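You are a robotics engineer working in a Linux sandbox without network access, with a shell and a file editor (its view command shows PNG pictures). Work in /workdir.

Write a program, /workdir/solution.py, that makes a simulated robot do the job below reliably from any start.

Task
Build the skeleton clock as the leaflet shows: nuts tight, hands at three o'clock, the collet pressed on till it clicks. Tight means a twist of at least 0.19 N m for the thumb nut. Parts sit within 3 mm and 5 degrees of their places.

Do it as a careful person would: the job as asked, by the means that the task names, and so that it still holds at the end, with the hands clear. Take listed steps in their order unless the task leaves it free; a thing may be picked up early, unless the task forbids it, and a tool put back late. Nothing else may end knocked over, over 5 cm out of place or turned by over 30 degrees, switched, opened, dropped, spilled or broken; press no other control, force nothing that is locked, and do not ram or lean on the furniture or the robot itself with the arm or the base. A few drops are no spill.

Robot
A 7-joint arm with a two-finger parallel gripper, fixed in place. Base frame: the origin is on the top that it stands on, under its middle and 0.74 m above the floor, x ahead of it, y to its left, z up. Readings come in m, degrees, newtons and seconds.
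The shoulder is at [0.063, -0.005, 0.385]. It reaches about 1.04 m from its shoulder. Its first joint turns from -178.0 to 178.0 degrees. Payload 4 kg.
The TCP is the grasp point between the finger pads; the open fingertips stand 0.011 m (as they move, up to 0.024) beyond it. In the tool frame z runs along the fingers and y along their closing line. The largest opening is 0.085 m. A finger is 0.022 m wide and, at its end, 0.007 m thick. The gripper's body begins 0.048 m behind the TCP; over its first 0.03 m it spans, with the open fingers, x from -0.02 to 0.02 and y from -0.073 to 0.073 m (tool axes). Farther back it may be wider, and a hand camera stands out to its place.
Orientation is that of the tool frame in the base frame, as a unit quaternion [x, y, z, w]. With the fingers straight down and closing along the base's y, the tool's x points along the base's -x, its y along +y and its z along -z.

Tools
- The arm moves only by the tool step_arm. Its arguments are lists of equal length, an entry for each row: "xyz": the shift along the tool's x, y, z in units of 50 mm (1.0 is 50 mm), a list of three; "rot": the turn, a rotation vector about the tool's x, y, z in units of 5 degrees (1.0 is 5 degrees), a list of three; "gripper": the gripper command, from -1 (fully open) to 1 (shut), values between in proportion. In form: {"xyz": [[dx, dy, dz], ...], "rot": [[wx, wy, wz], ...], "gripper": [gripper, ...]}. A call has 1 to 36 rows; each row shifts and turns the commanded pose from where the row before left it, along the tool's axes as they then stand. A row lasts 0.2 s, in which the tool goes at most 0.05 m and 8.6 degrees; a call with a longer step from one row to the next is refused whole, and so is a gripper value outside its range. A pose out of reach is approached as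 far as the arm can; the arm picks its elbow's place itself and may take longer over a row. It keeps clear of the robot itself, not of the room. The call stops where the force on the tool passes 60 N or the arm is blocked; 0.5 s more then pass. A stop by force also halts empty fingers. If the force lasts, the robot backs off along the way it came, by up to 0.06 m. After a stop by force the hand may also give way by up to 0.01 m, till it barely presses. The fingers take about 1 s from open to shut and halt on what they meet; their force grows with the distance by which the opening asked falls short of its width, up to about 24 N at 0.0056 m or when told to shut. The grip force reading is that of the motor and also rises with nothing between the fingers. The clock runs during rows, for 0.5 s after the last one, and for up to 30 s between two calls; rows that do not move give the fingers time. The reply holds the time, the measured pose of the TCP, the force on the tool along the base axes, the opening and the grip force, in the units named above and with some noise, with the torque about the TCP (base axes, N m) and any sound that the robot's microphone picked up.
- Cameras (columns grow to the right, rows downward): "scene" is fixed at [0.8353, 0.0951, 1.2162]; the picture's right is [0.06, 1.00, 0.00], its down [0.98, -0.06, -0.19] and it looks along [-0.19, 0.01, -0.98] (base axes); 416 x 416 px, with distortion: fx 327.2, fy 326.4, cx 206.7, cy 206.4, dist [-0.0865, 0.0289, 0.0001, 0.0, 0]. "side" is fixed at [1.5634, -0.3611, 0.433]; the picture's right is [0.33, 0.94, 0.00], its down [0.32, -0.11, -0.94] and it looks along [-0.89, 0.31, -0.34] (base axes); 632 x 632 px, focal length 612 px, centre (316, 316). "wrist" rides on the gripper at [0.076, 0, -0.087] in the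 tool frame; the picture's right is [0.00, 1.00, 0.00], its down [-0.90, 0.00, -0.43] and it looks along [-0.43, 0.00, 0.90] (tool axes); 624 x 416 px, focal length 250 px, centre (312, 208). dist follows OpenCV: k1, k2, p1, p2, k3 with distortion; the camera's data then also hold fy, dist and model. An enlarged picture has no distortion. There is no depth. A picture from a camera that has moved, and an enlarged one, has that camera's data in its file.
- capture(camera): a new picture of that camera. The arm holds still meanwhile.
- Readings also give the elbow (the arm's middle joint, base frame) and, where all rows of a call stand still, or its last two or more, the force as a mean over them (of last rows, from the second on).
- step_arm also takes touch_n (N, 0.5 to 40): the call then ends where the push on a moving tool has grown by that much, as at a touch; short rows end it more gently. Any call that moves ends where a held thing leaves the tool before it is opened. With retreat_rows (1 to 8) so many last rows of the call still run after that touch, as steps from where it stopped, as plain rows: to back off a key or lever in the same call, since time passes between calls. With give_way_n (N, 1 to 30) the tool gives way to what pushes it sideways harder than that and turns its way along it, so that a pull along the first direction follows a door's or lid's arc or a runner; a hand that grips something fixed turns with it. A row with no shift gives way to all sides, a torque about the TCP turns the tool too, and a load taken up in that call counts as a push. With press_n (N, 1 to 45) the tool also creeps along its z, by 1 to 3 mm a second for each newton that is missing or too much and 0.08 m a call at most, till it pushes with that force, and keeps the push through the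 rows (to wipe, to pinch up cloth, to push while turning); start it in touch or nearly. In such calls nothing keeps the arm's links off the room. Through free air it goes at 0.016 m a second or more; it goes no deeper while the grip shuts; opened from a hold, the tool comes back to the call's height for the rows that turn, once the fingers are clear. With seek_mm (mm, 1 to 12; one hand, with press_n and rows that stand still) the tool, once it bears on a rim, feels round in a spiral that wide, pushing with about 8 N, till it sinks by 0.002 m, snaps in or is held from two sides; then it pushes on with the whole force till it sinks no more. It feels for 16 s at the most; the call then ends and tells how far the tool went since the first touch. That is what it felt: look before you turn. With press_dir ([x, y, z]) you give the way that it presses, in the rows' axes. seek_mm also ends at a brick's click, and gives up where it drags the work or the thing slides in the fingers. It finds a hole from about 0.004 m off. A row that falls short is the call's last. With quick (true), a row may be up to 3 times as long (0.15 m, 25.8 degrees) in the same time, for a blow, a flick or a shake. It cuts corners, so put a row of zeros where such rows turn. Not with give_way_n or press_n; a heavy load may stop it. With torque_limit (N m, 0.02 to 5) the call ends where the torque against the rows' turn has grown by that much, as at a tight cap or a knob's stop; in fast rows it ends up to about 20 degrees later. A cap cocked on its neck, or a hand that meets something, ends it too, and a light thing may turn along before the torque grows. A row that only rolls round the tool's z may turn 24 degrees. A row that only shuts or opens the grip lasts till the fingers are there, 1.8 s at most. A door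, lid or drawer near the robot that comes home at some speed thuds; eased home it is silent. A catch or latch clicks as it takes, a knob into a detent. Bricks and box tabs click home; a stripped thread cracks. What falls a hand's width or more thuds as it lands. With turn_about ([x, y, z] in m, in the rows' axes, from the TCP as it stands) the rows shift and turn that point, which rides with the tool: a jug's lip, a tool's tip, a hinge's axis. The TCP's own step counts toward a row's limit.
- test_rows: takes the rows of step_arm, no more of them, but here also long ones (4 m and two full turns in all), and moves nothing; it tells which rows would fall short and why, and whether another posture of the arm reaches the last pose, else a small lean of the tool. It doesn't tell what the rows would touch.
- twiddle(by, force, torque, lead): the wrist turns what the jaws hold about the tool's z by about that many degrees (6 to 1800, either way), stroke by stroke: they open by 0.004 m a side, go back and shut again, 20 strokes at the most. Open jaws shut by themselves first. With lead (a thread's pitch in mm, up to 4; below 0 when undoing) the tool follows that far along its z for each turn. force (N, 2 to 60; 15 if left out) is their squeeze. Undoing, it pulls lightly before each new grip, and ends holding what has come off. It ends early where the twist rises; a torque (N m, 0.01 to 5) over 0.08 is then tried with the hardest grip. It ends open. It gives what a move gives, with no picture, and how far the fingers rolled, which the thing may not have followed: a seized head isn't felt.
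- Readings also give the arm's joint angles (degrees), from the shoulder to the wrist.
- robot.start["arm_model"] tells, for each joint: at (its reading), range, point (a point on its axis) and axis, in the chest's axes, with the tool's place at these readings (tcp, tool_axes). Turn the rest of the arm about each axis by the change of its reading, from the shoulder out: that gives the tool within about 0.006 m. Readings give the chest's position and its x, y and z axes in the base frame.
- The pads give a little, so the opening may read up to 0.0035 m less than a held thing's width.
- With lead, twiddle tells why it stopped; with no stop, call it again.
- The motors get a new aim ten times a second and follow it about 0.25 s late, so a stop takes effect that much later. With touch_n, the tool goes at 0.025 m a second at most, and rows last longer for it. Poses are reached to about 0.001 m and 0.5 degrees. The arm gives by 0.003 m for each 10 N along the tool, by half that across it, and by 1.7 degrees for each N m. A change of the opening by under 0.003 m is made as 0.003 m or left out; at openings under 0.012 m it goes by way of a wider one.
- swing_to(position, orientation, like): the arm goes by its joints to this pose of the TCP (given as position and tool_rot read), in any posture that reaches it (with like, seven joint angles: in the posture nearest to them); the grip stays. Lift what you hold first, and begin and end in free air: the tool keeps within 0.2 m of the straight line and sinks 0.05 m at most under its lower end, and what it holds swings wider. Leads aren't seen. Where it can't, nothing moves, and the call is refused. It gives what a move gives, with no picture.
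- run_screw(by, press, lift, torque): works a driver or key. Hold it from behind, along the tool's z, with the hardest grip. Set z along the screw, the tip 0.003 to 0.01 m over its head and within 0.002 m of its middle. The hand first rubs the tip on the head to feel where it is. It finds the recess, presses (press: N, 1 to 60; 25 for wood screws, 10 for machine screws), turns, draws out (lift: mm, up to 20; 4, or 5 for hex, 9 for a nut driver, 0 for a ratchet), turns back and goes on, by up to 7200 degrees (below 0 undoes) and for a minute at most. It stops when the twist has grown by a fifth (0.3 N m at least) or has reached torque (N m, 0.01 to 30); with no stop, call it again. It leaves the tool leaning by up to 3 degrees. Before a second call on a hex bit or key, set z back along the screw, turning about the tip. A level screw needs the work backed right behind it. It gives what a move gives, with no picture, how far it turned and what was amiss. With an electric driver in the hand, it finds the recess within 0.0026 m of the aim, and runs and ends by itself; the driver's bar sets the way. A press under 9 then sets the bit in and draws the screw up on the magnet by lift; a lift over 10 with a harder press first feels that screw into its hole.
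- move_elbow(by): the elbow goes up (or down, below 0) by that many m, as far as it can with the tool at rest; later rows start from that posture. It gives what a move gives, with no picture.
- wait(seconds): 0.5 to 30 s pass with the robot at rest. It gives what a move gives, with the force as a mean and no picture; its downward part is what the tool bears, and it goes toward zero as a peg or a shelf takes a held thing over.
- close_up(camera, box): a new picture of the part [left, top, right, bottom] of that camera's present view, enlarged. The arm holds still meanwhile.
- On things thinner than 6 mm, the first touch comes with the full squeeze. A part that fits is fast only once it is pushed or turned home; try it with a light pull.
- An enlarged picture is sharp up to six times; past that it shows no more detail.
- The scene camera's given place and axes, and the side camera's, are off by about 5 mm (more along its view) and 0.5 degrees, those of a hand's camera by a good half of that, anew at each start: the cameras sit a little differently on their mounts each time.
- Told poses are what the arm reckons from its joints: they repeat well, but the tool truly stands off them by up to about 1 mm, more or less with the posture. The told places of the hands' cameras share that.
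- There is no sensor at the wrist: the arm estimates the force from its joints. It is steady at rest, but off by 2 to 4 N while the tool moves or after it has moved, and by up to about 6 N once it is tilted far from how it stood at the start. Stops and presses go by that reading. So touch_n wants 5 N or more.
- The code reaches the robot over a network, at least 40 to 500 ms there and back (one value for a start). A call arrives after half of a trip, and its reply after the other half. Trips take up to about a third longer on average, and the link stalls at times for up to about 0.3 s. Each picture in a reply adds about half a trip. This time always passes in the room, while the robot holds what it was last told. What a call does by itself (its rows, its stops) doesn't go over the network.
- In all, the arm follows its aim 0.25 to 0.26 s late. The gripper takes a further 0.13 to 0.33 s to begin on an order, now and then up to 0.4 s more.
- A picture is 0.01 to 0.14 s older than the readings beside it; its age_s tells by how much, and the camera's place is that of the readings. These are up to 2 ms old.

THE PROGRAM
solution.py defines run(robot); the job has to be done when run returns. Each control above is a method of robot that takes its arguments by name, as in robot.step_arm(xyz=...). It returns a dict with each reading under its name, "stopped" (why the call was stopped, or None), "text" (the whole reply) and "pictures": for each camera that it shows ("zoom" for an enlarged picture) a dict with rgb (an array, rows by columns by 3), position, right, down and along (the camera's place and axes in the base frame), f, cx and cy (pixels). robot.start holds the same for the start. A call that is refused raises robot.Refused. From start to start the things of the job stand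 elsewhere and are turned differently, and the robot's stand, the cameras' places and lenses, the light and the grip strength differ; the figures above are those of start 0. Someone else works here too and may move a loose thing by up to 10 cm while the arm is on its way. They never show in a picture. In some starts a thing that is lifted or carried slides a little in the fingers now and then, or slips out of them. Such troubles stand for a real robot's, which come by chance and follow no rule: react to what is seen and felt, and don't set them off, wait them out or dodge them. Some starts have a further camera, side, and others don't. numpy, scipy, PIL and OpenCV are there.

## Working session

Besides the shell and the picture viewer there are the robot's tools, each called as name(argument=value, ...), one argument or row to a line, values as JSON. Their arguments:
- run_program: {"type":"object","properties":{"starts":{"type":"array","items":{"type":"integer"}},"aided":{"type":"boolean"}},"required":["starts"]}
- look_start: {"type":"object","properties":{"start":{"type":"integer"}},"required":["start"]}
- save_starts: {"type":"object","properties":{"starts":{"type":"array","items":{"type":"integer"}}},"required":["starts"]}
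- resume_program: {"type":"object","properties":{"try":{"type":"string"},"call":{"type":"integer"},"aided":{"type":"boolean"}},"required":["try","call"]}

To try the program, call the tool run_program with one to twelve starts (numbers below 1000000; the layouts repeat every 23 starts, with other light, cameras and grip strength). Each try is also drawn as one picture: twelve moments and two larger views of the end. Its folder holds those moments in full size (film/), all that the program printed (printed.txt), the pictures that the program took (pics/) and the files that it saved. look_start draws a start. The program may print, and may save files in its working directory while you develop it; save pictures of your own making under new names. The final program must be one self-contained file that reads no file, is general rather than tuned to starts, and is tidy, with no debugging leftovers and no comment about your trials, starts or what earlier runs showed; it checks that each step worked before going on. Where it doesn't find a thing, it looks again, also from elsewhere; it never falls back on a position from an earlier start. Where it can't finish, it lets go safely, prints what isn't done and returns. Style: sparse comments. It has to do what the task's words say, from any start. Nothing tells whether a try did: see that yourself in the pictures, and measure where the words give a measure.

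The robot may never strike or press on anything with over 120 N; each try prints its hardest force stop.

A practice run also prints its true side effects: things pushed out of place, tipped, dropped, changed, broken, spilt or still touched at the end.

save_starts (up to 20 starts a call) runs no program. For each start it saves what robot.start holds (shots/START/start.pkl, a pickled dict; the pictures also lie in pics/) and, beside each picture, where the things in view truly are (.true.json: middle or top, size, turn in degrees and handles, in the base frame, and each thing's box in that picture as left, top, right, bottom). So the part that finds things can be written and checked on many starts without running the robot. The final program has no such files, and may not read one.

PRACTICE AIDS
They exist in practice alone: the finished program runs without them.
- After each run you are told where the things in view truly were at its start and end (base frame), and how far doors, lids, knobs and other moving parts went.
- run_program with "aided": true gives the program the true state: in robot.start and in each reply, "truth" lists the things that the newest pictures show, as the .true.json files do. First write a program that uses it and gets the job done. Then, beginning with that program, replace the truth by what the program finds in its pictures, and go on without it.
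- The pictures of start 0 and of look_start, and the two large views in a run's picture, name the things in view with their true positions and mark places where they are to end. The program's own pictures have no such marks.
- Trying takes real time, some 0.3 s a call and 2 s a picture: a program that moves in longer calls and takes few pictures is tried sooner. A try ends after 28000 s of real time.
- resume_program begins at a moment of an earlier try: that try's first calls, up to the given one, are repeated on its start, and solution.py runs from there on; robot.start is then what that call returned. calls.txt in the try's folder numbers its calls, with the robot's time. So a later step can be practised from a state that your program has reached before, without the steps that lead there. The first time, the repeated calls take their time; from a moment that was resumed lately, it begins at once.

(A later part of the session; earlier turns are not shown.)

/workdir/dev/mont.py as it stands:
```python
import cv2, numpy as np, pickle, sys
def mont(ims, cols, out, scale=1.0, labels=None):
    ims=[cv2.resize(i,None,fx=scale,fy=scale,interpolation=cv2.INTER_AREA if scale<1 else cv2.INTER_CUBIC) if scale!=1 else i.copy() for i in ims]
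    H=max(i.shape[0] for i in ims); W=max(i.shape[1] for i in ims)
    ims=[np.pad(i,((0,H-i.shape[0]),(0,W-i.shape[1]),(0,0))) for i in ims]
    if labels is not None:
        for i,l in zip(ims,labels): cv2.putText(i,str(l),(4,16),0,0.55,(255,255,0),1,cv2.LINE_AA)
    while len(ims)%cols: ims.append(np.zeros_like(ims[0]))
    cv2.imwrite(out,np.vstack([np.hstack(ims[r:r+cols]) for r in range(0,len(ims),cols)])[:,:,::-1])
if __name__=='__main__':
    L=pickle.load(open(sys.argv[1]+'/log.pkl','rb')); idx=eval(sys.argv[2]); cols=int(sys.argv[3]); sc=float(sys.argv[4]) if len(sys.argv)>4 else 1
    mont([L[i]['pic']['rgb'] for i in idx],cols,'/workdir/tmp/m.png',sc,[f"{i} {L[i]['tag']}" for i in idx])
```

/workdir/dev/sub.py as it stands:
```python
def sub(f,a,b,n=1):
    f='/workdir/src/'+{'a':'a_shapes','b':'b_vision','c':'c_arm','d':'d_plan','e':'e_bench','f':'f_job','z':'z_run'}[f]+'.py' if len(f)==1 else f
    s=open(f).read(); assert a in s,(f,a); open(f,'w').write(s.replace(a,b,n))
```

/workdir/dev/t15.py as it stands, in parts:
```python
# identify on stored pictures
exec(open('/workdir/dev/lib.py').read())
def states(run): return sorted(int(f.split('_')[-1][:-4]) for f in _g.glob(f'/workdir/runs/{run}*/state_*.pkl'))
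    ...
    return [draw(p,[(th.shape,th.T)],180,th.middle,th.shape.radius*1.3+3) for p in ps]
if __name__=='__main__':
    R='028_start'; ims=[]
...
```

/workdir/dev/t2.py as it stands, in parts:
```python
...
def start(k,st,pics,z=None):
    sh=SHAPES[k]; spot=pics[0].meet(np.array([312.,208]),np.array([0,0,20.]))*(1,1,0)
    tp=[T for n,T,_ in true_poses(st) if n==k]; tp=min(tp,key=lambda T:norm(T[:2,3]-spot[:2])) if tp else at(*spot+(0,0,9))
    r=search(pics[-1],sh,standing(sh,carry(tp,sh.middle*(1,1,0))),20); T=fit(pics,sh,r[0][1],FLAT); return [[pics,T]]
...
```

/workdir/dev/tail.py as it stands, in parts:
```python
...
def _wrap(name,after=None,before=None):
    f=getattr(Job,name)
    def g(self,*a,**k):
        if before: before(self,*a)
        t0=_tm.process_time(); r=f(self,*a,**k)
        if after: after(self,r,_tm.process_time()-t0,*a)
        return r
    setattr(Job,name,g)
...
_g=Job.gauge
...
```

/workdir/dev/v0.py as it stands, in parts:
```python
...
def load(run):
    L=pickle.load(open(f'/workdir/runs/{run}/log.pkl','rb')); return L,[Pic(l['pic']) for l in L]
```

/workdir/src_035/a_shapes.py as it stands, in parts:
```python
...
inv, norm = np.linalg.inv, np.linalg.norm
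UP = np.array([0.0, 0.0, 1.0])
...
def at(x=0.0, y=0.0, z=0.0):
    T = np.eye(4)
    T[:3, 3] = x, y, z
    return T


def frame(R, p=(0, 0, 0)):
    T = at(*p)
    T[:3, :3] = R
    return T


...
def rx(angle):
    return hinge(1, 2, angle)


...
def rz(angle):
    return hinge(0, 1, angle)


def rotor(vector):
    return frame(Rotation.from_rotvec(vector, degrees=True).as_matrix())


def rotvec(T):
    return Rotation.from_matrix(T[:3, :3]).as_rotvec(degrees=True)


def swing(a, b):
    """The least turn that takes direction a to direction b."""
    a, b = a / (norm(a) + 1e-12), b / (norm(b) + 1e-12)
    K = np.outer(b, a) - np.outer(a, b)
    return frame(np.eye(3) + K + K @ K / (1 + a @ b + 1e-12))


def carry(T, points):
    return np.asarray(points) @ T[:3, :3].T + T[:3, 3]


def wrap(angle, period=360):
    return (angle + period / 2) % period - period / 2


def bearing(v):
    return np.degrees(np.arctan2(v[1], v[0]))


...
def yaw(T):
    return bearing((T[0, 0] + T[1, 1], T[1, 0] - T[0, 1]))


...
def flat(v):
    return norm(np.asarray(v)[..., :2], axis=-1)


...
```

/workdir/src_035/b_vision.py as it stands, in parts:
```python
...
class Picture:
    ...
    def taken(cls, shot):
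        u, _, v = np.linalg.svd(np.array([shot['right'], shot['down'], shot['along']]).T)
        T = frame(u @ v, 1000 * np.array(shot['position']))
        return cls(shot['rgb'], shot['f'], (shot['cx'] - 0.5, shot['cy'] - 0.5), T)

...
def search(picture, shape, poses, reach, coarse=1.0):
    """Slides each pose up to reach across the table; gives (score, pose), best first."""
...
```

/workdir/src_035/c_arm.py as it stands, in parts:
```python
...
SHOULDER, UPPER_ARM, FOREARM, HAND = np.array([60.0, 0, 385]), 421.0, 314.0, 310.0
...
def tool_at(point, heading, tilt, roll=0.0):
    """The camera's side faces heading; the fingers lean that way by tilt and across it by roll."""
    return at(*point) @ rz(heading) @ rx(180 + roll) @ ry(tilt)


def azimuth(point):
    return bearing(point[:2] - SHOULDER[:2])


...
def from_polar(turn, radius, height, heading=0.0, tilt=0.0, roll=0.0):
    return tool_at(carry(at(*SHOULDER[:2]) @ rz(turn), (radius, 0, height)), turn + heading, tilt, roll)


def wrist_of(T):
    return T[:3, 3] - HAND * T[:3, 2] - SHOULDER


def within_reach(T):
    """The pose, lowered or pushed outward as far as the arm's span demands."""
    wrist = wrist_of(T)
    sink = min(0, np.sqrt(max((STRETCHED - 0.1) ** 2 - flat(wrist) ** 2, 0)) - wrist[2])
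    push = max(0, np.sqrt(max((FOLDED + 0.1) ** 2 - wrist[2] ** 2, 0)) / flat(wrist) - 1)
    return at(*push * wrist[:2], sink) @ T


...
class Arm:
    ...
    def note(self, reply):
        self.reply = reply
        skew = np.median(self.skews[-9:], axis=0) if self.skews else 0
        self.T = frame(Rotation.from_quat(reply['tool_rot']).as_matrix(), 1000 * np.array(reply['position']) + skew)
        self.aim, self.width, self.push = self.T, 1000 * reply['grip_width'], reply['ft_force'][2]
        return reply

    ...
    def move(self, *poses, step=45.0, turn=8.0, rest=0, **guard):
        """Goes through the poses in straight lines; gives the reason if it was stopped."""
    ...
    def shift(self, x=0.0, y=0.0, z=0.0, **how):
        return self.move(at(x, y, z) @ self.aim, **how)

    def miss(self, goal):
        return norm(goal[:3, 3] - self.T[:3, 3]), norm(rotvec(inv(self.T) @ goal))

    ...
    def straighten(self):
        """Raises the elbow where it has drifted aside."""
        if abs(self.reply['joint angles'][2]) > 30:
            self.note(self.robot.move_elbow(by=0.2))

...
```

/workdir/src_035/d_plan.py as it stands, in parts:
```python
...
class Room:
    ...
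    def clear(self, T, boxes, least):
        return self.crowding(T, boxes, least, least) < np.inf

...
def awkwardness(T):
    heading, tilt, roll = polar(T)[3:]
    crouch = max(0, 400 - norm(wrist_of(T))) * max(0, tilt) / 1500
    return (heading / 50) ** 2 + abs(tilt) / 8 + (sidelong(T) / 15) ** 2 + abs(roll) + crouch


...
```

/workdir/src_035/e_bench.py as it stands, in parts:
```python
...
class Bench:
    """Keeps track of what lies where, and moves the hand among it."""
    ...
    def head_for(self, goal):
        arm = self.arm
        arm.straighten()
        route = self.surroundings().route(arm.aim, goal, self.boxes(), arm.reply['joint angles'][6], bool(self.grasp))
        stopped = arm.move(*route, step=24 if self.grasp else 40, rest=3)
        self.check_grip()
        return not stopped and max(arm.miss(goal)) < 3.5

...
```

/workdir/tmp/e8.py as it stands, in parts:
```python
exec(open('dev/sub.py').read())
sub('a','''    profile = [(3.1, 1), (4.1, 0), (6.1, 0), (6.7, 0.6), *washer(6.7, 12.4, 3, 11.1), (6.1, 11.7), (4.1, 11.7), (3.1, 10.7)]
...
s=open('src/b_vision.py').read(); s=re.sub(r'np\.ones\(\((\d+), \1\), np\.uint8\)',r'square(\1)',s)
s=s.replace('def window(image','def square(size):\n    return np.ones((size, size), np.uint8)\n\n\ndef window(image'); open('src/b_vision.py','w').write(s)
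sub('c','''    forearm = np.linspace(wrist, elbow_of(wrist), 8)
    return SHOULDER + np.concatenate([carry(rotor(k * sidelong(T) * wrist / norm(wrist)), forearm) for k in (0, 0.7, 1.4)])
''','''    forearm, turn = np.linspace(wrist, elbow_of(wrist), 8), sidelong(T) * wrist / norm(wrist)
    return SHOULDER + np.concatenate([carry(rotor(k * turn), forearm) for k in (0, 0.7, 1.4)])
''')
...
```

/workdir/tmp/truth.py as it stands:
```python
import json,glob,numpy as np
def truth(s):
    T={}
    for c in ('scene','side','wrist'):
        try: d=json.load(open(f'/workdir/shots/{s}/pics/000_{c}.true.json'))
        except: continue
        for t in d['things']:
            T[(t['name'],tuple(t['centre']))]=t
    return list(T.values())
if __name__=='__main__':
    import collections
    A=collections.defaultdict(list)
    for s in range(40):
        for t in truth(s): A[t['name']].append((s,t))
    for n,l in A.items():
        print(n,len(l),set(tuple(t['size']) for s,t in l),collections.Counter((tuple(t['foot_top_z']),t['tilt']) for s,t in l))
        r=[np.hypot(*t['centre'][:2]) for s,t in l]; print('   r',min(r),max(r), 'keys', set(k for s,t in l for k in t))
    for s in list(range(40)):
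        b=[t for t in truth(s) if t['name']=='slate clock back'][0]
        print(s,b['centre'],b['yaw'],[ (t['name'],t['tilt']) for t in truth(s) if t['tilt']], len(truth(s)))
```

View /workdir/tmp/m.png

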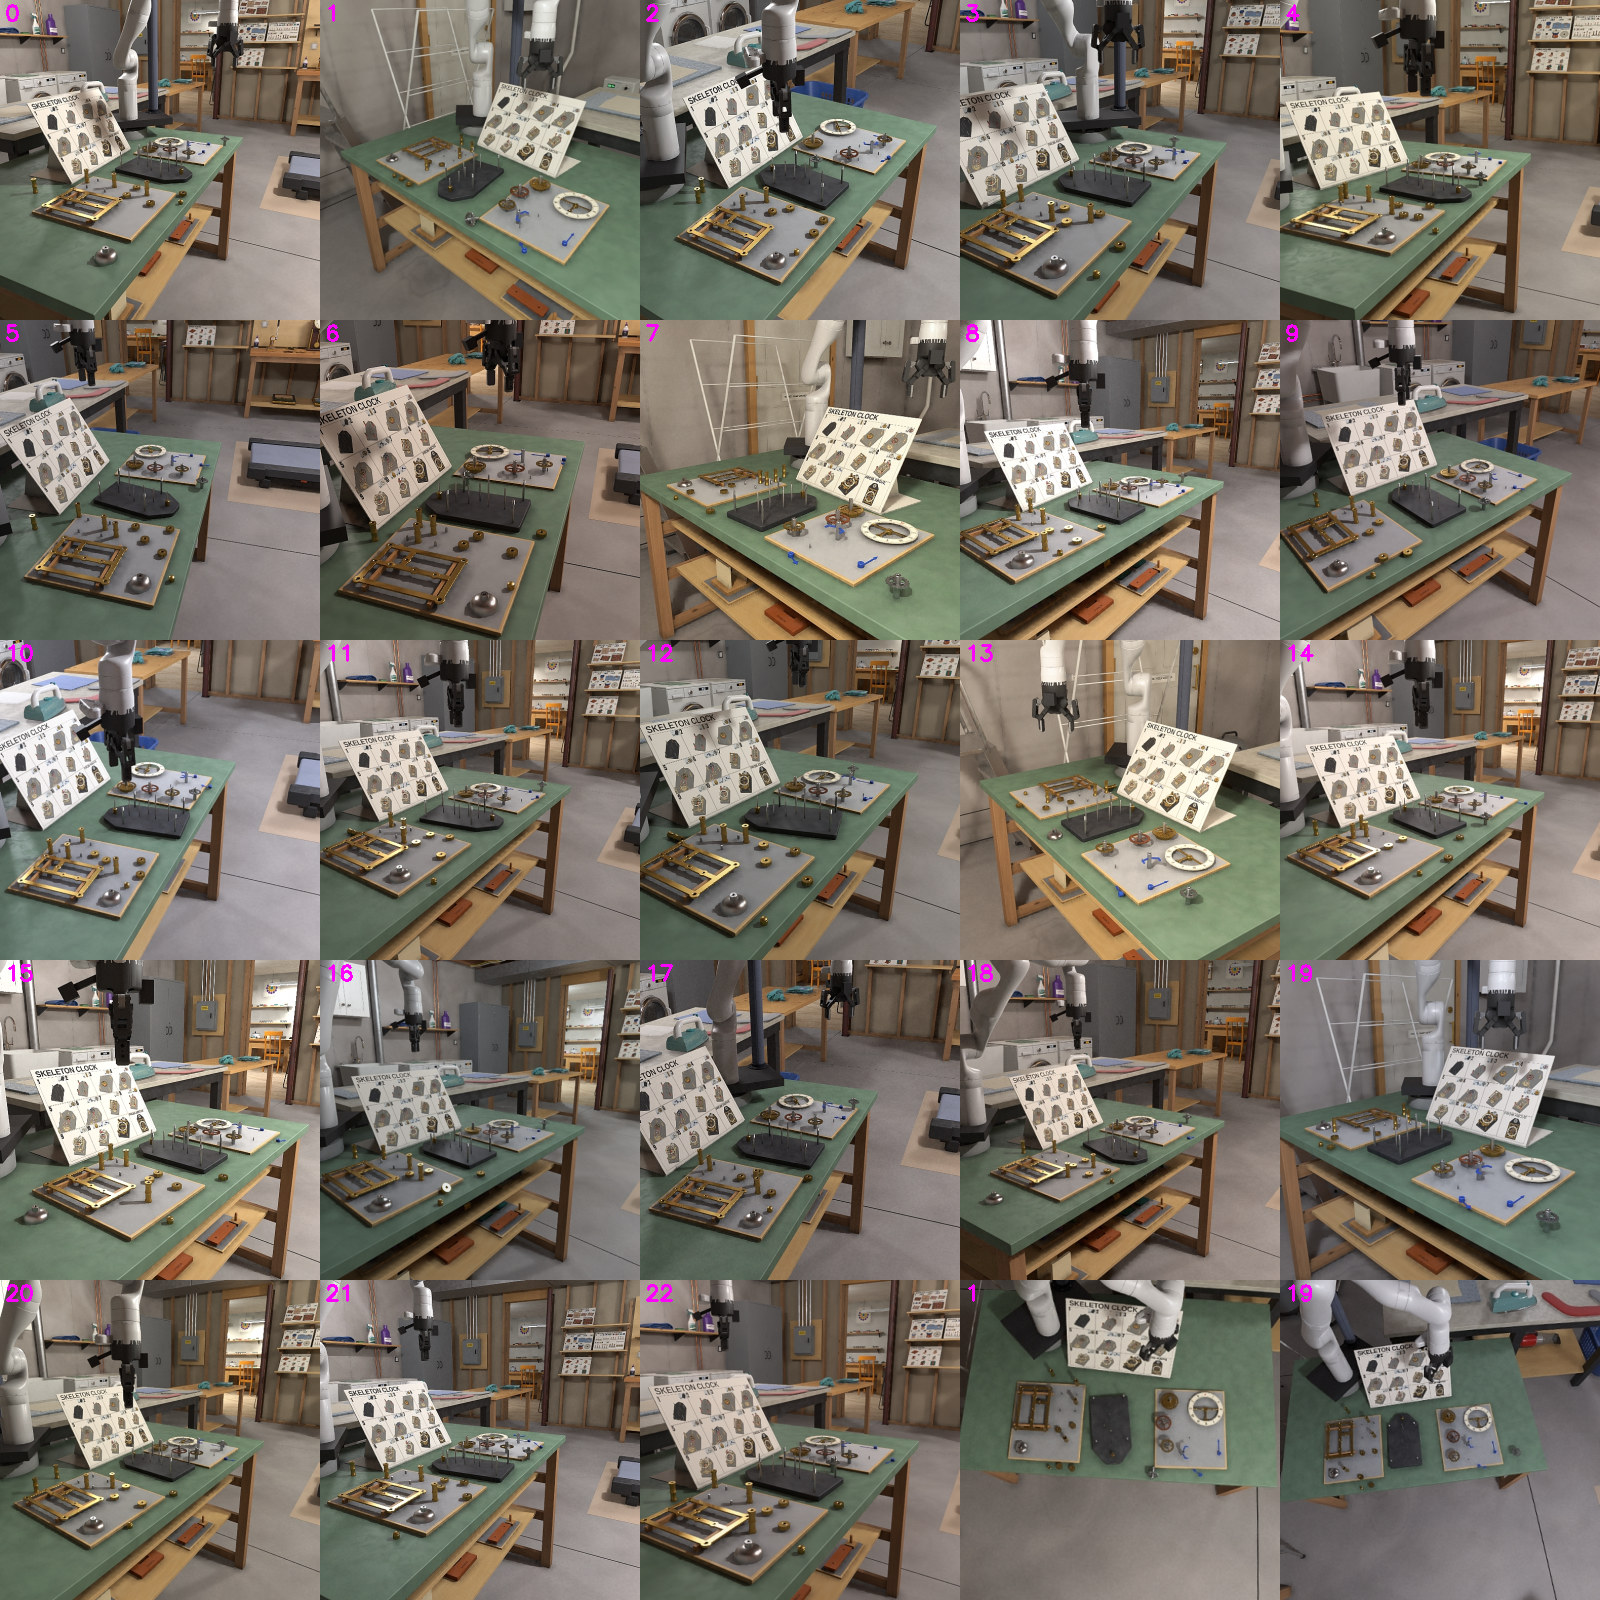

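```bash
cd /workdir && cat > dev/iksim.py <<'E'
exec(open('/workdir/dev/lib.py').read())
_m=pickle.load(open('/workdir/shots/0/start.pkl','rb'))['arm_model']
AT,AX,PT=np.array(_m['at']),np.array(_m['axis']),np.array(_m['point'])*1000+(0,0,385)
AX=AX/norm(AX,axis=1)[:,None]
T0=frame(np.array(_m['tool_axes']).T,np.array(_m['tcp'])*1000+(0,0,385)); RNG=np.array(_m['range'])
def _rot(a,t):
    K=np.array([[0,-a[2],a[1]],[a[2],0,-a[0]],[-a[1],a[0],0]]); return np.eye(3)+np.sin(t)*K+(1-np.cos(t))*K@K
def fk(q):
    R,p=np.eye(3),np.zeros(3); ax=[];pt=[]
    for a,c,d in zip(AX,PT,np.radians(q-AT)):
        ax.append(R@a); pt.append(R@c+p); r=_rot(a,d); p=p+R@(c-r@c); R=R@r
    return frame(R@T0[:3,:3],R@T0[:3,3]+p),np.array(ax),np.array(pt)
def ikstep(q,G,n=4,lam=0.02):
    for _ in range(n):
        T,ax,pt=fk(q); J=np.r_[np.cross(ax,(T[:3,3]-pt)/1000).T,ax.T]
        e=np.r_[(G[:3,3]-T[:3,3])/1000,T[:3,:3]@np.radians(rotvec(inv(T)@G))]
        q=np.clip(q+np.degrees(J.T@np.linalg.solve(J@J.T+lam**2*np.eye(6),e)),RNG[:,0],RNG[:,1])
    return q
def elbow_up(q):
    G=fk(q)[0]
    for _ in range(60):
        T,ax,pt=fk(q); J=np.r_[np.cross(ax,(T[:3,3]-pt)/1000).T,ax.T]; n=np.linalg.svd(J)[2][-1]
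        g=(np.cross(ax[:3],pt[3]-pt[:3])[:,2]*n[:3]).sum()
        if abs(g)<25: break
        q=ikstep(q+3*np.sign(g)*n,G,2)
    return q
class Sim:
    Refused=KeyError
    def __init__(s,q): s.q=np.array(q,float); s.log=[]; s.calls=0; s.elbows=0; s.start=s.reply()
    def reply(s):
        T,ax,pt=fk(s.q)
        return {'tool_rot':Rotation.from_matrix(T[:3,:3]).as_quat(),'position':T[:3,3]/1000,'grip_width':0.02,'ft_force':[0,0,0],'joint angles':s.q.tolist(),'stopped':None,'elbow':pt[3]/1000}
    def step_arm(s,xyz,rot,gripper,**k):
        G=fk(s.q)[0]; s.calls+=1
        for d,w in zip(xyz,rot):
            for h in (0,1):
                H=G@at(*np.array(d)*25*(h+1))@rotor(np.array(w)*2.5*(h+1)); s.q=ikstep(s.q,H,2)
            G=H; s.log.append(np.r_[s.q,fk(s.q)[2][3]])
        s.q=ikstep(s.q,G,4)
        return s.reply()
    def move_elbow(s,by): s.q=elbow_up(s.q); s.elbows+=1; return s.reply()
def trial(q,goal,laden=True,job=None):
    r=Sim(q); b=Bench(r); b.slate=None
    b.grasp=None
    ok=b.head_for(goal); L=np.array(r.log)
    return r.q.round(),ok,np.abs(L[:,0]).max().round(),np.abs(L[:,2]).max().round(),L[:,9].min().round(),len(L),r.calls,r.elbows
CASES=[([-6,79,2,30,-2,71,-43],(35.8,659.6,73,-30.6,67.5)),([-55,51,15,132,-5,-17,142],(-75,533.5,87,-31.2,70)),
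([-24,75,3,37,-2,63,-20],(-5.1,510,150,135,5)),([-35,34,28,67,-15,82,11],(-75,533.5,87,-31.2,70))]
if __name__=='__main__':
    for q,g in CASES: print(trial(q,from_polar(*g)))
    for q in ([97,76,73,109,8,-11,-83],[-35,59,44,133,52,-28,78],[19,63,39,72,-41,60,-162],[6,101,53,123,-38,-19,-75]): print(elbow_up(np.array(q,float)).round())
E
time python3 dev/iksim.py
```

```text
(array([ 96.,  99.,  66., 102.,  -8., -14., -90.]), np.True_, np.float64(96.0), np.float64(66.0), np.float64(314.0), 19, 1, 0)
(array([-101.,  126.,  -82.,  120.,   23., -117.,   92.]), np.False_, np.float64(135.0), np.float64(81.0), np.float64(143.0), 32, 1, 0)
(array([-29.,  53., -40.,  87.,  33.,  56., 111.]), np.True_, np.float64(29.0), np.float64(40.0), np.float64(509.0), 49, 2, 0)
(array([ -5.,  95.,  53., 122., -36., -27., -68.]), np.True_, np.float64(35.0), np.float64(83.0), np.float64(344.0), 34, 1, 0)
[ 65.  50.  14. 108. -63. -49.  18.]
[-47.  53.  26. 133.  23. -18. 111.]
[   9.   59.   17.   71.  -19.   53. -175.]
[-33.  79.   7. 122. -64. -71. -22.]
real	0m1.103s
user	0m1.210s
sys	0m0.073s
```

```bash
cd /workdir && cat > dev/t30.py <<'E'
__name__='x'
exec(open('/workdir/dev/iksim.py').read())
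import re,os
def cases():
    out={}
    for f in sorted(_g.glob('runs/03[0-5]*/trace.txt')+_g.glob('runs/02[7-9]*/trace.txt')):
        for l in open(f):
            m=re.search(r' grasp .*?\[([-\d. e]+)\] -> \[([-\d. e]+)\]',l)
            if m:
                a,b=(np.array(m[i].split(),float) for i in (1,2))
                if max(abs(a[4]),abs(b[4]))>=15 or abs(a[3]-b[3])>120: out[tuple(np.round(np.r_[a,b]/np.tile([8,40,40,20,10,10],2)))]=(a,b)
    return list(out.values())
def seq(a,b):
    A,B=from_polar(*a),from_polar(*b)
    r=Sim([0,45,0,90,0,45,0]); job=Bench(r); arm=job.arm; oks=[]; marks=[]
    def go(T): oks.append(job.head_for(T)); marks.append(len(r.log))
    go(within_reach(from_polar(a[0]+5,np.clip(a[1],330,760),140,0,0))); r.log=[]; r.calls=r.elbows=0
    go(A@at(z=-45)); arm.move(A,step=10); arm.shift(z=22,step=8)
    go(at(z=50)@B); arm.move(B,step=10); arm.move(B@at(z=-45),step=12)
    go(from_polar(b[0]*0.8,np.clip(b[1],400,650),140,0,0))
    L=np.array(r.log)
    return np.r_[all(oks),np.abs(L[:,0]).max(),np.abs(L[:,2]).max(),np.abs(L[:,4]).max(),L[:,9].min(),abs(r.q[4])>100,len(L),r.calls,r.elbows]
C=cases()
def report(show=True):
    import multiprocessing as mp
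    with mp.Pool(2) as P: R=np.array(P.starmap(seq,C))
    bad=(R[:,0]==0)|(R[:,1]>88)|(R[:,4]<400)|(R[:,5]>0)
    print(len(C),'notok',(R[:,0]==0).sum(),'j1>88',(R[:,1]>88).sum(),'j3>55',(R[:,2]>55).sum(),'elbow<400',(R[:,4]<400).sum(),'flip',R[:,5].sum(),'bad',bad.sum(),'rows,calls,elbows',R[:,6:].mean(0))
    if show:
        for c,r in zip(np.array(C)[bad],R[bad]): print(c[0].round().astype(int),c[1].round().astype(int),r.round().astype(int))
    return R
if len(sys.argv)>1: report(sys.argv[1]=='1')
E
export OMP_NUM_THREADS=1 OPENBLAS_NUM_THREADS=1; time python3 dev/t30.py 1
```

```text
Traceback (most recent call last):
  File "/workdir/dev/t30.py", line 32, in <module>
    if len(sys.argv)>1: report(sys.argv[1]=='1')
                        ~~~~~~^^^^^^^^^^^^^^^^^^
  File "/workdir/dev/t30.py", line 26, in report
    with mp.Pool(2) as P: R=np.array(P.starmap(seq,C))
                                     ~~~~~~~~~^^^^^^^
_pickle.PicklingError: Can't pickle <function seq at 0x7fdba24467a0>: attribute lookup seq on x failed

real	0m1.704s
user	0m1.412s
sys	0m0.219s
```

```bash
cd /workdir && sed -i "s/^exec(open('\/workdir\/dev\/iksim.py').read())/exec(open('\/workdir\/dev\/iksim.py').read()); __name__='__main__'/" dev/t30.py && export OMP_NUM_THREADS=1 OPENBLAS_NUM_THREADS=1; time python3 dev/t30.py 1
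```

```text
221 notok 88 j1>88 11 j3>55 29 elbow<400 103 flip 5.0 bad 109 rows,calls,elbows [73.17  7.2   0.34]
[ -22  763   43 -113    0    9] [ -7 454  86  47   0   0] [  0  21  27  24 388   0  78   7   0]
[-17 956  42   0  60   0] [ 16 540  42 -31  60   0] [  0  38  40  62 361   0  75   7   0]
[ -7 709  33 -43  -5   5] [ -5 613  39 -61  63   0] [  1  57  61  82 345   0  70   7   1]
[  4 826  28 -30  25   0] [ -8 437 108  27  25   0] [  0  38  25  21 389   0  68   7   0]
[ 12 830  38  17  25   0] [  -8  444  116 -139   25    0] [  0  36  60  35 390   0 114   8   1]
[ 10 527  32  54  25  -9] [ -1 574  27 -61  47   0] [  1  28  44 137 532   1  72   7   0]
[  3 628  51  47 -30  -9] [ -8 357  75 -46  33   0] [  1  46  34  62 397   0  69   7   1]
[  9 790  38 -13  15   0] [-17 444 117  11  15   0] [  0  23   9   6 387   0  57   7   0]
[ 14 807  70 -30  20   0] [  8 494  77 108  20   0] [  0  26  43  29 390   0  75   7   1]
[  8 900  28 -15  40   0] [-56 457  28   1  40   0] [  0  56  21  23 387   0  80   7   0]
[ 14 905  36   2  40   0] [-60 464  28   3  40   0] [  0  65   6   8 390   0  94   8   0]
[ 12 916  60   0  45   0] [  7 474  60  31  45   0] [  0  41  30  34 390   0  63   7   0]
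[ 12 916  60   0  45   0] [  7 473  60  31  45   0] [  0  41  30  34 390   0  63   7   0]
[ -1 841  28 -30  30   0] [-11 534 108 153  30   0] [  0  37  49  31 389   0  99   7   1]
[  8 854  38  32  35   0] [ -10  535  118 -148   35    0] [  0  36  65  40 389   0 113   8   1]
[ 12 896  62   0  35   0] [-10 502  78  61  35   0] [  0  63  46  57 390   0  78   7   1]
[  6 818  38 -15  20   0] [ -6 455 108  28  20   0] [  0  32  21   6 389   0  65   7   0]
[ 11 826  38  32  25   0] [  -6  459  117 -121   25    0] [  0  40  62  35 389   0 109   8   1]
[ 22 809  62   0  20   0] [ -2 417  78  -9  20   0] [  0  27   6  10 390   0  57   7   0]
[ 14 802  38 -13  20   0] [ -5 470 117  24  20   0] [  0  26  18   5 386   0  58   7   0]
[  9 907  61   0  40   0] [-67 602  60   0  40   0] [  0  69   6   9 389   0  93   8   0]
[  9 736  69 -45   5   0] [  1 424  76 120   5   0] [  0  27  38  41 391   0  83   7   1]
[  7 738  69 -45   5   0] [ -8 445  76 137   5   0] [  0  35  39  41 392   0  82   7   1]
[-75 598  12   3  55   0] [-72 586  26   0 -18   0] [  1  92  19  23 471   0  60   7   0]
[-75 599  12   3  50   0] [-79 568  25   0 -25   0] [  1  91  19  23 436   0  58   7   0]
[ 17 879  61   0  35   0] [ -3 436  77   2  35   0] [  0  22   5   6 390   0  62   7   0]
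[  6 844  28 -46  50   0] [ 56 604  28  -1  43   0] [  0  92  53  37 341   0  75   7   2]
[ 11 826  37   2  25   0] [-10 464 117  23  25   0] [  0  38  24  10 389   0  60   7   0]
[  4 826  27 -30  25   0] [ -8 438 107  27  25   0] [  0  38  25  21 389   0  68   7   0]
[ 11 829  37  32  30   0] [  -7  445  117 -124   30    0] [  0  45  68  37 390   0 104   8   1]
[-27 138  57 -14 -25   0] [ -7 591  74  13 -25   0] [  1  34   6  14 390   0  58   7   0]
[ 13 912  60   0  40   0] [ -6 612  60   0  40   0] [  0  18   5   6 390   0  72   7   0]
[  3 788  71 -15  15   0] [ -8 470  77   6  15   0] [  0  11  11   7 389   0  53   7   0]
[ -4 779  33 -30  15   0] [-11 519 111  45  15   0] [  0  32  20   9 384   0  59   7   0]
[  6 819  38   2  20   0] [-11 518 118  18  20   0] [  0  24  10   9 389   0  66   7   0]
[  5 850  28   0  25   0] [  -5  504  107 -149   25    0] [  0  26  48  31 389   0  93   7   1]
[ 13 868  37 -14  30   0] [ -5 497 117   2  30   0] [  0  19  12   5 390   0  70   7   0]
[ 10 815  38 -29  25   0] [ -4 437 107 145  25   0] [  0  38  50  36 386   0  86   7   1]
[ 10 814  38 -29  30   0] [ -5 436 108 146  30   0] [  0  41  57  38 385   0  87   7   1]
[ 14 820  37  17  20   0] [  -4  433  117 -153   20    0] [  0  34  55  37 390   0 116   8   1]
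[ 10 817  37  14  20   0] [  -6  424  107 -149   20    0] [  0  33  56  37 389   0 113   8   1]
[ 14 802  37 -13  20   0] [ -6 421 117   8  20   0] [  0  19  10   5 386   0  57   7   0]
[ 16 893  62   0  35   0] [ -3 463  77  -2  35   0] [  0  21   5   6 390   0  74   7   0]
[  6 818  39  14  20   0] [  -7  516  108 -147   20    0] [  0  24  50  33 389   0  91   7   1]
[ 11 827  39 -14  25   0] [ -7 510 117   7  25   0] [  0  18  12   6 389   0  57   7   0]
[  0 795  36 -15  15   0] [-16 509 107  50  15   0] [  0  37  19   8 386   0  58   7   0]
[  8 837  37 -14  25   0] [-16 505 116   6  25   0] [  0  24  11   6 389   0  69   7   0]
[ 22 809  62 -15  20   0] [ -2 417  78   6  20   0] [  0  27   9   4 390   0  58   7   0]
[ 11 826  38 -14  25   0] [ -8 480 116   7  25   0] [  0  17  12   6 389   0  58   7   0]
[  4 795  38   0  15   0] [-10 468 108  33  15   0] [  0  28  14  10 387   0  56   7   0]
[  4 795  38 -15  15   0] [-10 467 107  18  15   0] [  0  21  10   7 387   0  56   7   0]
[ 12 896  60   0  40   0] [-64 551  60   0  40   0] [  0  66   5   8 390   0  81   8   0]
[ 12 896  60   0  40   0] [-64 551  60   0  40   0] [  0  66   5   8 390   0  81   8   0]
[  5 850  30  15  30   0] [  -4  506  107 -135   30    0] [  0  34  58  32 389   0  83   7   1]
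[ 14 801  38   2  20   0] [ -5 471 117  38  20   0] [  0  33  23   9 386   0  59   7   0]
[ 14 820  38  17  20   0] [  -4  435  117 -154   20    0] [  0  34  55  37 390   0 116   8   1]
[-41 196  28  -2 -35   0] [-71 441  43 -93  56   0] [  1  84  78  72 304   0 105   8   1]
[-41 196  29  -2 -35   0] [-76 382  44 -93  55   0] [  1  89  42 146 521   1 105   8   0]
[-31 205  28 -13 -45   5] [  -6  592   63 -113   45    0] [  1  38  60  31 367   0  79   7   1]
[-31 205  28 -13 -45   5] [  -6  592   63 -113   45    0] [  1  38  60  31 369   0  78   7   1]
[-68 445  28   1  45   5] [-10 592  63 -66 -45   0] [  0  94  38  58 357   0  70   7   0]
[-68 445  28   1  45   5] [-10 593  63 -65 -45   0] [  0  94  37  57 344   0  70   7   0]
[ 14 809  70 -15  20   0] [  8 498  78 123  20   0] [  0  25  40  31 390   0  77   7   1]
[  8 779  38  28  15   0] [-58 412  30   0  15   0] [  0  64  16  26 387   0  70   7   0]
[-58 454  28  -1 -20   0] [-56 430  52 -92  70   0] [  1  72  80 100 244   0  72   7   1]
[  8 899  28 -15  40   0] [  1 542 106  19  40   0] [  0  25  21  23 387   0  61   7   0]
[ 14 905  36   2  40   0] [  1 542 116  15  40   0] [  0  26  23   8 390   0  73   7   0]
[  0 826  32 -30  20   9] [-77 454  26 -29  50   0] [  0  72  36  31 389   0  99   8   0]
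[  6 817  38 -14  20   0] [-20 534 117  17  20   0] [  0  32  11   6 389   0  67   7   0]
[  2 800  38   0  15   0] [ -13  523  107 -102   15    0] [  0  23  41  24 387   0  82   7   1]
[  2 797  30 -33  20   5] [ -12  529  105 -127   42    0] [  0  28  51  31 382   0  86   7   1]
[-30 204  29 -14 -45   5] [  -6  590   63 -110   45    0] [  1  38  60  30 380   0  77   7   1]
[  6 848  31 -46  30   9] [ 35 651  32  -1  30   9] [  0  25  22  21 389   0  73   7   0]
[-42 195  29  -2 -35   0] [-77 330  44 -94  55   0] [  1  91  43 144 532   1  91   8   0]
[-30 204  27 -14 -45   0] [ -9 590  62 111  45   0] [  1  54  56  21 377   0 103   8   1]
[ 17 879  61   0  35   0] [ -2 436  77 -28  35   0] [  0  35  23  29 390   0  63   7   0]
[  6 890  28   1  35   0] [ -7 478 107 -85  35   0] [  0  50  60  40 389   0  92   7   1]
[ 11 826  38   2  25   0] [ -8 475 116  10  25   0] [  0  22  13   9 389   0  58   7   0]
[ 11 825  37   2  30   0] [ -8 473 117  10  30   0] [  0  26  15   9 389   0  59   7   0]
[ 14 878  60   0  35   0] [ -4 434  76  29  35   0] [  0  46  29  21 390   0  63   7   0]
[ 14 879  60   0  35   0] [ -4 434  76  29  35   0] [  0  46  29  21 390   0  63   7   0]
[  5 765  36   1  30   0] [ -7 485 107 -96  30   0] [  0  44  61  32 383   0  82   7   1]
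[ 11 825  37 -14  30   0] [ -8 478 117   7  30   0] [  0  20  14   6 389   0  60   7   0]
[ 48 335  38  96 -15   0] [-45 682  50  31  75   0] [  1 112  74  74 203   0  91   8   1]
[ 12 784  70  15  15   0] [ -4 465  77   4  15   0] [  0  17   9  12 390   0  54   7   0]
[  3 801  30 -35  20   0] [ 33 682  28  29  54   0] [  0  22  29  55 382   0  77   7   0]
[ 11 827  38   2  25   0] [ -7 510 117  22  25   0] [  0  31  21   9 389   0  58   7   0]
[  0 795  38 -15  15   0] [-16 509 107  50  15   0] [  0  37  19   8 387   0  59   7   0]
[ 12 896  62   0  35   0] [  -9  512   78 -139   35    0] [  0  33  53  33 390   0 111   8   1]
[-72 478  29   0 -20   0] [-97 294  52 -93  70   0] [  1  67  76 149 228   1  92   8   1]
[  -5  462  123 -120   45    0] [-83 354  39  -1 -51   0] [  1  96  60  33 468   0  80   7   1]
[  6 845  26 -46  50   0] [-88 322  26 -91  50   0] [  0  45  53 137 338   1 103   8   2]
[  6 847  31 -31  30   5] [ 33 630  32  -1  30   5] [  0  27  17  14 389   0  71   7   0]
[  6 855  28  18  30   0] [ 32 640  29   0  30   0] [  0  35  15  17 389   0  70   7   0]
[  8 902  29 -15  40   0] [  1 544 107  19  40   0] [  0  23  18  26 384   0  71   7   0]
[  5 770  36  46  15   0] [ -8 484 107 -50  15   0] [  0  25  36  27 386   0  77   7   1]
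[-22 461  27  25  10   0] [ 31 596  18 -92  59   0] [  1  83  90  61 257   0  74   7   1]
[ 29 595  24  93  50   0] [ -8 500 118 -20 -37   0] [  1  30  63  40 351   0  97   8   2]
[ 29 596  26  92  50   0] [ -9 500 117 -37 -40   0] [  1  30  63  48 353   0 102   8   2]
[ 12 916  59   0  45   0] [-15 554  75  24  45   0] [  0  54  29  24 390   0  64   7   0]
[  8 855  39   1  30   0] [ 29 706  30   2  30   0] [  0  28   6   7 389   0  55   7   0]
[ 13 911  60   0  40   0] [ -7 415  76  32  40   0] [  0  57  29  31 390   0  78   7   0]
[-76 398  28 149 -20   0] [-75 534  52 -31  70   0] [  0 130  64  61 271   0  93   7   2]
[ -3 778  31 -46  20   0] [-11 518 110  30  20   0] [  0  35  24  10 382   0  58   7   0]
[  0 826  33 -29  20   9] [ 29 661  26  30  50   0] [  0  13  48  75 389   0  73   7   1]
[  5 850  28   0  30   0] [  -4  507  107 -150   30    0] [  0  30  53  33 389   0  85   7   1]
[-18 970  41   0  65   0] [-21 674  62   0  43   0] [  0  26  10  13 327   0  61   7   0]
[-12 788  38 -15  15   0] [ 10 457  28   0  15   0] [  0  10  13  10 387   0  54   7   0]
[ -7 710  33 -44   0   0] [ 36 660  38 -31  68   0] [  1 101  64  58 286   0  73   7   1]
real	0m24.617s
user	0m47.186s
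sys	0m0.124s
```

```bash
cd /workdir && grep -n "polar" src/*.py dev/tail.py | grep -v "^src/d_plan.py.*from_polar(\*" | cut -c1-170; sed -n 1,100p src/a_shapes.py | grep -A7 -E "^def (swing|rotor|rotvec|yaw|lean|bearing|midway)\b" | grep -v '^$' | head -60
```

```text
src/c_arm.py:32:def polar(T):
src/c_arm.py:39:def from_polar(turn, radius, height, heading=0.0, tilt=0.0, roll=0.0):
src/c_arm.py:64:    if not FOLDED < norm(wrist) < STRETCHED or abs(bearing(wrist)) > 85 or abs(polar(T)[3]) > 155:
src/d_plan.py:131:        stand, ends = Room(), (polar(start), polar(goal))
src/d_plan.py:184:    heading, tilt, roll = polar(T)[3:]
src/d_plan.py:308:            grasp.cost += abs(polar(grasp.tool)[3] - heading) / 60
src/d_plan.py:336:        askew = abs(wrap(bearing(T[:2, 2]) - azimuth(T[:, 3]))) / 4 + abs(polar(T)[1] - 450) / 10
src/e_bench.py:135:            aloft = from_polar(np.clip(azimuth(self.arm.T[:, 3]), -50, 50), 540, 380)
src/e_bench.py:192:        self.travel(from_polar((np.clip(azimuth(self.arm.T[:, 3]), -40, 40), -55, 55)[self.surveys % 3], 240, 450))
src/e_bench.py:243:        grid = np.array([from_polar(turn, r, 0)[:3, 3] for r in range(300, 701, 20)
src/e_bench.py:291:                spot = from_polar(azimuth(self.slate.middle) + turn, radius, 0)[:3, 3]
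src/f_job.py:33:        spots, heading = self.free_spots(thing), polar(self.arm.T)[3]
src/f_job.py:214:        above = tool_at(top + (fingertip(0) + 6) * UP, azimuth(top) + polar(arm.T)[3], 0)
src/f_job.py:307:                self.travel(from_polar(azimuth(self.arm.T[:, 3]), 330, 380))
dev/tail.py:65:_wrap('choose_grasp',lambda s,r,t,*a:_say('grasp %.1fs cost %.1f'%(t,r.cost),polar(r.tool),'->',polar(r.goal@inv(r.held)),'hold at',carry(r.held,r.hold.poi
def rotor(vector):
    return frame(Rotation.from_rotvec(vector, degrees=True).as_matrix())
def rotvec(T):
    return Rotation.from_matrix(T[:3, :3]).as_rotvec(degrees=True)
def swing(a, b):
    """The least turn that takes direction a to direction b."""
    a, b = a / (norm(a) + 1e-12), b / (norm(b) + 1e-12)
    K = np.outer(b, a) - np.outer(a, b)
    return frame(np.eye(3) + K + K @ K / (1 + a @ b + 1e-12))
def carry(T, points):
--
def bearing(v):
    return np.degrees(np.arctan2(v[1], v[0]))
def lean(T):
    return np.degrees(np.arccos(np.clip(T[2, 2], -1, 1)))
def yaw(T):
    return bearing((T[0, 0] + T[1, 1], T[1, 0] - T[0, 1]))
def levelled(T):
    return at(*T[:3, 3]) @ rz(yaw(T))
def midway(A, B):
    return at(*(B[:3, 3] - A[:3, 3]) / 2) @ A @ rotor(rotvec(inv(A) @ B) / 2)
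def flat(v):
    return norm(np.asarray(v)[..., :2], axis=-1)
```

```bash
cd /workdir && cat > /tmp/e1.py <<'E'
exec(open('dev/sub.py').read())
sub('c','''def polar(T):
    """A tool pose as azimuth, radius, height, heading from the azimuth, tilt and roll."""
    tilt, roll = np.degrees([np.arctan2(T[2, 0], -T[2, 2]), np.arcsin(np.clip(-T[2, 1], -1, 1))])
    heading = wrap(bearing(T[:2, 1]) + 90 - azimuth(T[:, 3]))
    return np.array([azimuth(T[:, 3]), flat(T[:3, 3] - SHOULDER), T[2, 3], heading, tilt, roll])


def from_polar(turn, radius, height, heading=0.0, tilt=0.0, roll=0.0):
    return tool_at(carry(at(*SHOULDER[:2]) @ rz(turn), (radius, 0, height)), turn + heading, tilt, roll)
''','''def heading_of(T):
    """Which way the camera's side faces, counted from the azimuth."""
    return wrap(bearing(T[:2, 1]) + 90 - azimuth(T[:, 3]))


def polar(T):
    """A tool pose as azimuth, radius, height, spin from the azimuth, and the fingers' lean outward and aside."""
    turn = azimuth(T[:, 3])
    leaning = swing(-UP, (rz(-turn) @ T)[:3, 2])
    (aside, inward, _), spin = rotvec(leaning), yaw(inv(leaning) @ rz(-turn) @ T @ rx(180))
    return np.array([turn, flat(T[:3, 3] - SHOULDER), T[2, 3], spin, -inward, aside])


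def from_polar(turn, radius, height, spin=0.0, outward=0.0, aside=0.0):
    return at(*SHOULDER[:2]) @ rz(turn) @ at(radius, 0, height) @ rotor((aside, -outward, 0)) @ rz(spin) @ rx(180)
''')
sub('c','abs(polar(T)[3]) > 155','abs(heading_of(T)) > 155')
sub('d','''    heading, tilt, roll = polar(T)[3:]
''','''    tilt, roll = np.degrees([np.arctan2(T[2, 0], -T[2, 2]), np.arcsin(np.clip(T[2, 1], -1, 1))])
''')
sub('d','return (heading / 50) ** 2','return (heading_of(T) / 50) ** 2')
sub('d','abs(polar(grasp.tool)[3] - heading)','abs(heading_of(grasp.tool) - heading)')
sub('d','abs(polar(T)[1] - 450)','abs(flat(T[:3, 3] - SHOULDER) - 450)')
sub('f','polar(self.arm.T)[3]','heading_of(self.arm.T)')
sub('f','polar(arm.T)[3]','heading_of(arm.T)')
sub('dev/tail.py',"polar(r.tool),'->',polar(r.goal@inv(r.held))","_polar(r.tool),'->',_polar(r.goal@inv(r.held))")
s=open('dev/tail.py').read()
s=s.replace("_wrap('choose_grasp'","""def _polar(T): return np.r_[polar(T)[:3],heading_of(T),np.degrees([np.arctan2(T[2,0],-T[2,2]),np.arcsin(np.clip(-T[2,1],-1,1))])]
_wrap('choose_grasp'""",1); open('dev/tail.py','w').write(s)
sub('dev/iksim.py','lam=0.02','lam=0.006')
sub('dev/iksim.py',"class Sim:","""def old_pose(turn,radius,height,heading=0.0,tilt=0.0,roll=0.0): return tool_at(carry(at(*SHOULDER[:2])@rz(turn),(radius,0,height)),turn+heading,tilt,roll)
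class Sim:""")
sub('dev/t30.py','A,B=from_polar(*a),from_polar(*b)','A,B=old_pose(*a),old_pose(*b)')
sub('dev/t30.py',"r.log=[]; r.calls=r.elbows=0","r.log=[]; r.calls=r.elbows=0; oks.clear()")
s=open('dev/t30.py').read().replace('<400','<330'); open('dev/t30.py','w').write(s)
E
python3 /tmp/e1.py; export OMP_NUM_THREADS=1 OPENBLAS_NUM_THREADS=1; time python3 dev/t30.py 1 | head -40
```

```text
221 notok 65 j1>88 64 j3>55 96 elbow<330 48 flip 47.0 bad 94 rows,calls,elbows [86.44  7.43  1.24]
[ -22  763   43 -113    0    9] [ -7 454  86  47   0   0] [  0 175 175 175 632   1 175   8   3]
[-17 956  42   0  60   0] [ 16 540  42 -31  60   0] [  0 175 175 175 141   0 141   9   3]
[  4 826  28 -30  25   0] [ -8 437 108  27  25   0] [  0 175 175 175 391   0 115   8   3]
[ 12 830  38  17  25   0] [  -8  444  116 -139   25    0] [  1  33  77 167 367   1 183  10   1]
[  9 790  38 -13  15   0] [-17 444 117  11  15   0] [  0 175 175 175 407   1  60   7   3]
[ 14 807  70 -30  20   0] [  8 494  77 108  20   0] [  0 175 175 175 137   1 187  10   3]
[  8 900  28 -15  40   0] [-56 457  28   1  40   0] [  0 175 175 175 399   1  92   7   3]
[ 14 905  36   2  40   0] [-60 464  28   3  40   0] [  0 113  87 175 247   1 181  10   2]
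[ 12 916  60   0  45   0] [  7 474  60  31  45   0] [  0 175 175 175 484   0  89   7   3]
[ 12 916  60   0  45   0] [  7 473  60  31  45   0] [  0 175 175 175 485   0  89   7   3]
[ -1 841  28 -30  30   0] [-11 534 108 153  30   0] [  0 175 175 175 237   0  96   7   3]
[  8 854  38  32  35   0] [ -10  535  118 -148   35    0] [  0 175 175 175 395   1 129   8   3]
[ 12 896  62   0  35   0] [-10 502  78  61  35   0] [  1  46 115 127 311   0  65   7   2]
[  6 818  38 -15  20   0] [ -6 455 108  28  20   0] [  0 175 175 175 393   1  60   7   3]
[ 11 826  38  32  25   0] [  -6  459  117 -121   25    0] [  0 175 175 175 392   1 190  10   3]
[-25 151  29 -19 -30   0] [-73 356  42 -63  60   0] [  1  82  64  63 328   0  79   7   1]
[ 22 809  62   0  20   0] [ -2 417  78  -9  20   0] [  1  74  95 160 157   1 121   9   2]
[ 14 802  38 -13  20   0] [ -5 470 117  24  20   0] [  1 175 175  87 217   0  75   7   3]
[  9 907  61   0  40   0] [-67 602  60   0  40   0] [  0 175 175 175 403   1  84   7   3]
[-75 598  12   3  55   0] [-72 586  26   0 -18   0] [  1  93  20  23 471   0  60   7   0]
[-75 599  12   3  50   0] [-79 568  25   0 -25   0] [  1  92  20  23 436   0  58   7   0]
[ 17 879  61   0  35   0] [ -3 436  77   2  35   0] [  0 175  81 175 232   1 163  10   1]
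[  6 844  28 -46  50   0] [ 56 604  28  -1  43   0] [  0 175 175 175 206   0 107   7   3]
[ 11 826  37   2  25   0] [-10 464 117  23  25   0] [  0 175 175 175 175   0 188   9   3]
[  4 826  27 -30  25   0] [ -8 438 107  27  25   0] [  0 175 175 174 459   0  76   7   3]
[ 11 829  37  32  30   0] [  -7  445  117 -124   30    0] [  0 175 175 175 511   1 145   8   3]
[ 13 912  60   0  40   0] [ -6 612  60   0  40   0] [  0 175 175 175 133   1  68   7   1]
[  3 788  71 -15  15   0] [ -8 470  77   6  15   0] [  1  33 151 154 294   1 126   9   3]
[ -4 779  33 -30  15   0] [-11 519 111  45  15   0] [  0 175 143 175 209   1  73   7   2]
[  6 819  38   2  20   0] [-11 518 118  18  20   0] [  0 175 175 175 393   1  57   7   3]
[  5 850  28   0  25   0] [  -5  504  107 -149   25    0] [  1 175 175 148 273   0  82   7   3]
[ 13 868  37 -14  30   0] [ -5 497 117   2  30   0] [  0 175 175 175 309   1  68   7   3]
[ 10 815  38 -29  25   0] [ -4 437 107 145  25   0] [  0 175 175  92 390   0  98   7   3]
[ 10 814  38 -29  30   0] [ -5 436 108 146  30   0] [  0 175 175 175 425   1  93   7   3]
[ 14 820  37  17  20   0] [  -4  433  117 -153   20    0] [  0  50 124 175 270   1 174  10   2]
[ 10 817  37  14  20   0] [  -6  424  107 -149   20    0] [  1 175 175 168 318   1  90   7   3]
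[ 14 802  37 -13  20   0] [ -6 421 117   8  20   0] [  0 175 175 175 183   1 103   8   1]
[ 16 893  62   0  35   0] [ -3 463  77  -2  35   0] [  1  30  56 157 356   1  64   7   2]
[  6 818  39  14  20   0] [  -7  516  108 -147   20    0] [  0 175 175 175 137   1  91   7   3]Exception ignored on flushing sys.stdout:
BrokenPipeError: [Errno 32] Broken pipe

real	0m27.624s
user	0m52.628s
sys	0m0.085s
```

```bash
cd /workdir && cat > /tmp/d.py <<'E'
import sys; sys.argv=['x']
exec(open('dev/t30.py').read())
r=Sim([0,45,0,90,0,45,0]); job=Bench(r)
T,ax,pt=fk(r.q); print(T.round(2),pt.round(),wrist_of(T)+SHOULDER)
for G in (within_reach(from_polar(11,760,140,0,0)),old_pose(6,818,38,-15,20)@at(z=-45)):
    r.log=[];print(job.head_for(G),job.arm.miss(G),norm(wrist_of(G))); print(np.array(r.log)[:,:7].round()[::2])
E
python3 /tmp/d.py
```

```text
[[  1.     0.     0.   579.74]
 [  0.    -1.     0.     1.44]
 [  0.    -0.    -1.   150.79]
 [  0.     0.     0.     1.  ]] [[ 60.   0. 257.]
 [ 60.  -5. 385.]
 [209. -12. 534.]
 [357.  -5. 683.]
 [505.   1. 535.]
 [580.   1. 460.]
 [580.   1. 293.]] [579.73   1.43 460.79]
False (np.float64(131.92588874853757), np.float64(14.751680288066927)) 760.0000000000001
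[[  -0.   42.   -0.   88.    0.   50.   -0.]
 [  -0.   36.   -0.   84.    0.   61.   -0.]
 [  -0.   32.   -0.   76.    0.   72.   -0.]
 [   0.   29.    0.   66.   -0.   84.    0.]
 [   3.   39.   -0.   49.    0.   92.   -0.]
 [   5.   53.   -0.   22.    0.  105.    0.]
 [   7.   59.   -0.   21.    0.  100.    0.]
 [   8.   63.   -0.   22.    0.   94.    0.]
 [   8.   69.   -0.   23.    0.   88.    0.]
 [   9.   75.   -0.   22.    0.   83.    0.]
 [  10.   84.    0.   14.   -0.   82.    0.]
 [ 140.  -83.   30.  145.  128.  -74.   13.]
 [ 175.  -87.  175.    2.  175.  -89. -175.]]
False (np.float64(73.7863802365225), np.float64(11.16982734131106)) 701.5525009067412
[[ 175.  -89.  175.    3.  175.  -90. -175.]
 [ 175.  -77.  175.   29.  175.  -65. -175.]
 [ 175.  -72.  175.   42.  175.  -44. -175.]
 [ 175.  -73.  175.   42.  175.  -43. -175.]
 [ 175.  -73.  175.   42.  175.  -43. -175.]]
```

```bash
cd /workdir && sed -i 's/np.clip(a\[1\],330,760)/np.clip(a[1],330,690)/' dev/t30.py && sed -i 's/lam=0.006/lam=0.01/' dev/iksim.py; export OMP_NUM_THREADS=1 OPENBLAS_NUM_THREADS=1; time python3 dev/t30.py 1 | head -30
```

```text
221 notok 2 j1>88 9 j3>55 14 elbow<330 7 flip 7.0 bad 19 rows,calls,elbows [70.85  7.18  0.34]
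[-17 956  42   0  60   0] [ 16 540  42 -31  60   0] [  1  46  35 144 361   1  72   7   0]
[-25 151  29 -19 -30   0] [-73 356  42 -63  60   0] [  1  82  64  63 328   0  79   7   1]
[-75 598  12   3  55   0] [-72 586  26   0 -18   0] [  1  93  20  23 471   0  60   7   0]
[-75 599  12   3  50   0] [-79 568  25   0 -25   0] [  1  92  20  23 436   0  58   7   0]
[  6 844  28 -46  50   0] [ 56 604  28  -1  43   0] [  1  88  45  37 353   0  74   7   2]
[-68 445  28   1  45   5] [-10 592  63 -66 -45   0] [  0  93  33  21 345   0  70   7   0]
[-68 445  28   1  45   5] [-10 593  63 -65 -45   0] [  0  94  33  22 321   0  70   7   0]
[-58 454  28  -1 -20   0] [-56 430  52 -92  70   0] [  1  71  64  45 315   0  71   7   1]
[ 35 670  28  -6   5   0] [ 36 674  28  29  54   0] [  1  43  42 144 444   1  56   7   1]
[ 48 335  38  96 -15   0] [-45 682  50  31  75   0] [  1  64  47 135 435   1  91   8   0]
[  3 801  30 -35  20   0] [ 33 682  28  29  54   0] [  1  41  40 144 421   1  76   7   1]
[-72 478  29   0 -20   0] [-97 294  52 -93  70   0] [  1 104  65  45 304   0  88   8   1]
[  -5  462  123 -120   45    0] [-83 354  39  -1 -51   0] [  1  91  50  20 480   0  76   7   1]
[  6 845  26 -46  50   0] [-88 322  26 -91  50   0] [  1  96  46  42 349   0 102   8   2]
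[-22 461  27  25  10   0] [ 31 596  18 -92  59   0] [  1  74  61  30 321   0  75   7   1]
[-76 398  28 149 -20   0] [-75 534  52 -31  70   0] [  1  80  39 143 457   1  92   7   1]
[  0 826  33 -29  20   9] [ 29 661  26  30  50   0] [  1  38  43 144 433   1  68   7   1]
[-18 970  41   0  65   0] [-21 674  62   0  43   0] [  1  23   4   5 327   0  59   7   0]
[ -7 710  33 -44   0   0] [ 36 660  38 -31  68   0] [  1 100  62 146 299   1  73   7   1]
real	0m20.604s
user	0m38.853s
sys	0m0.084s
```

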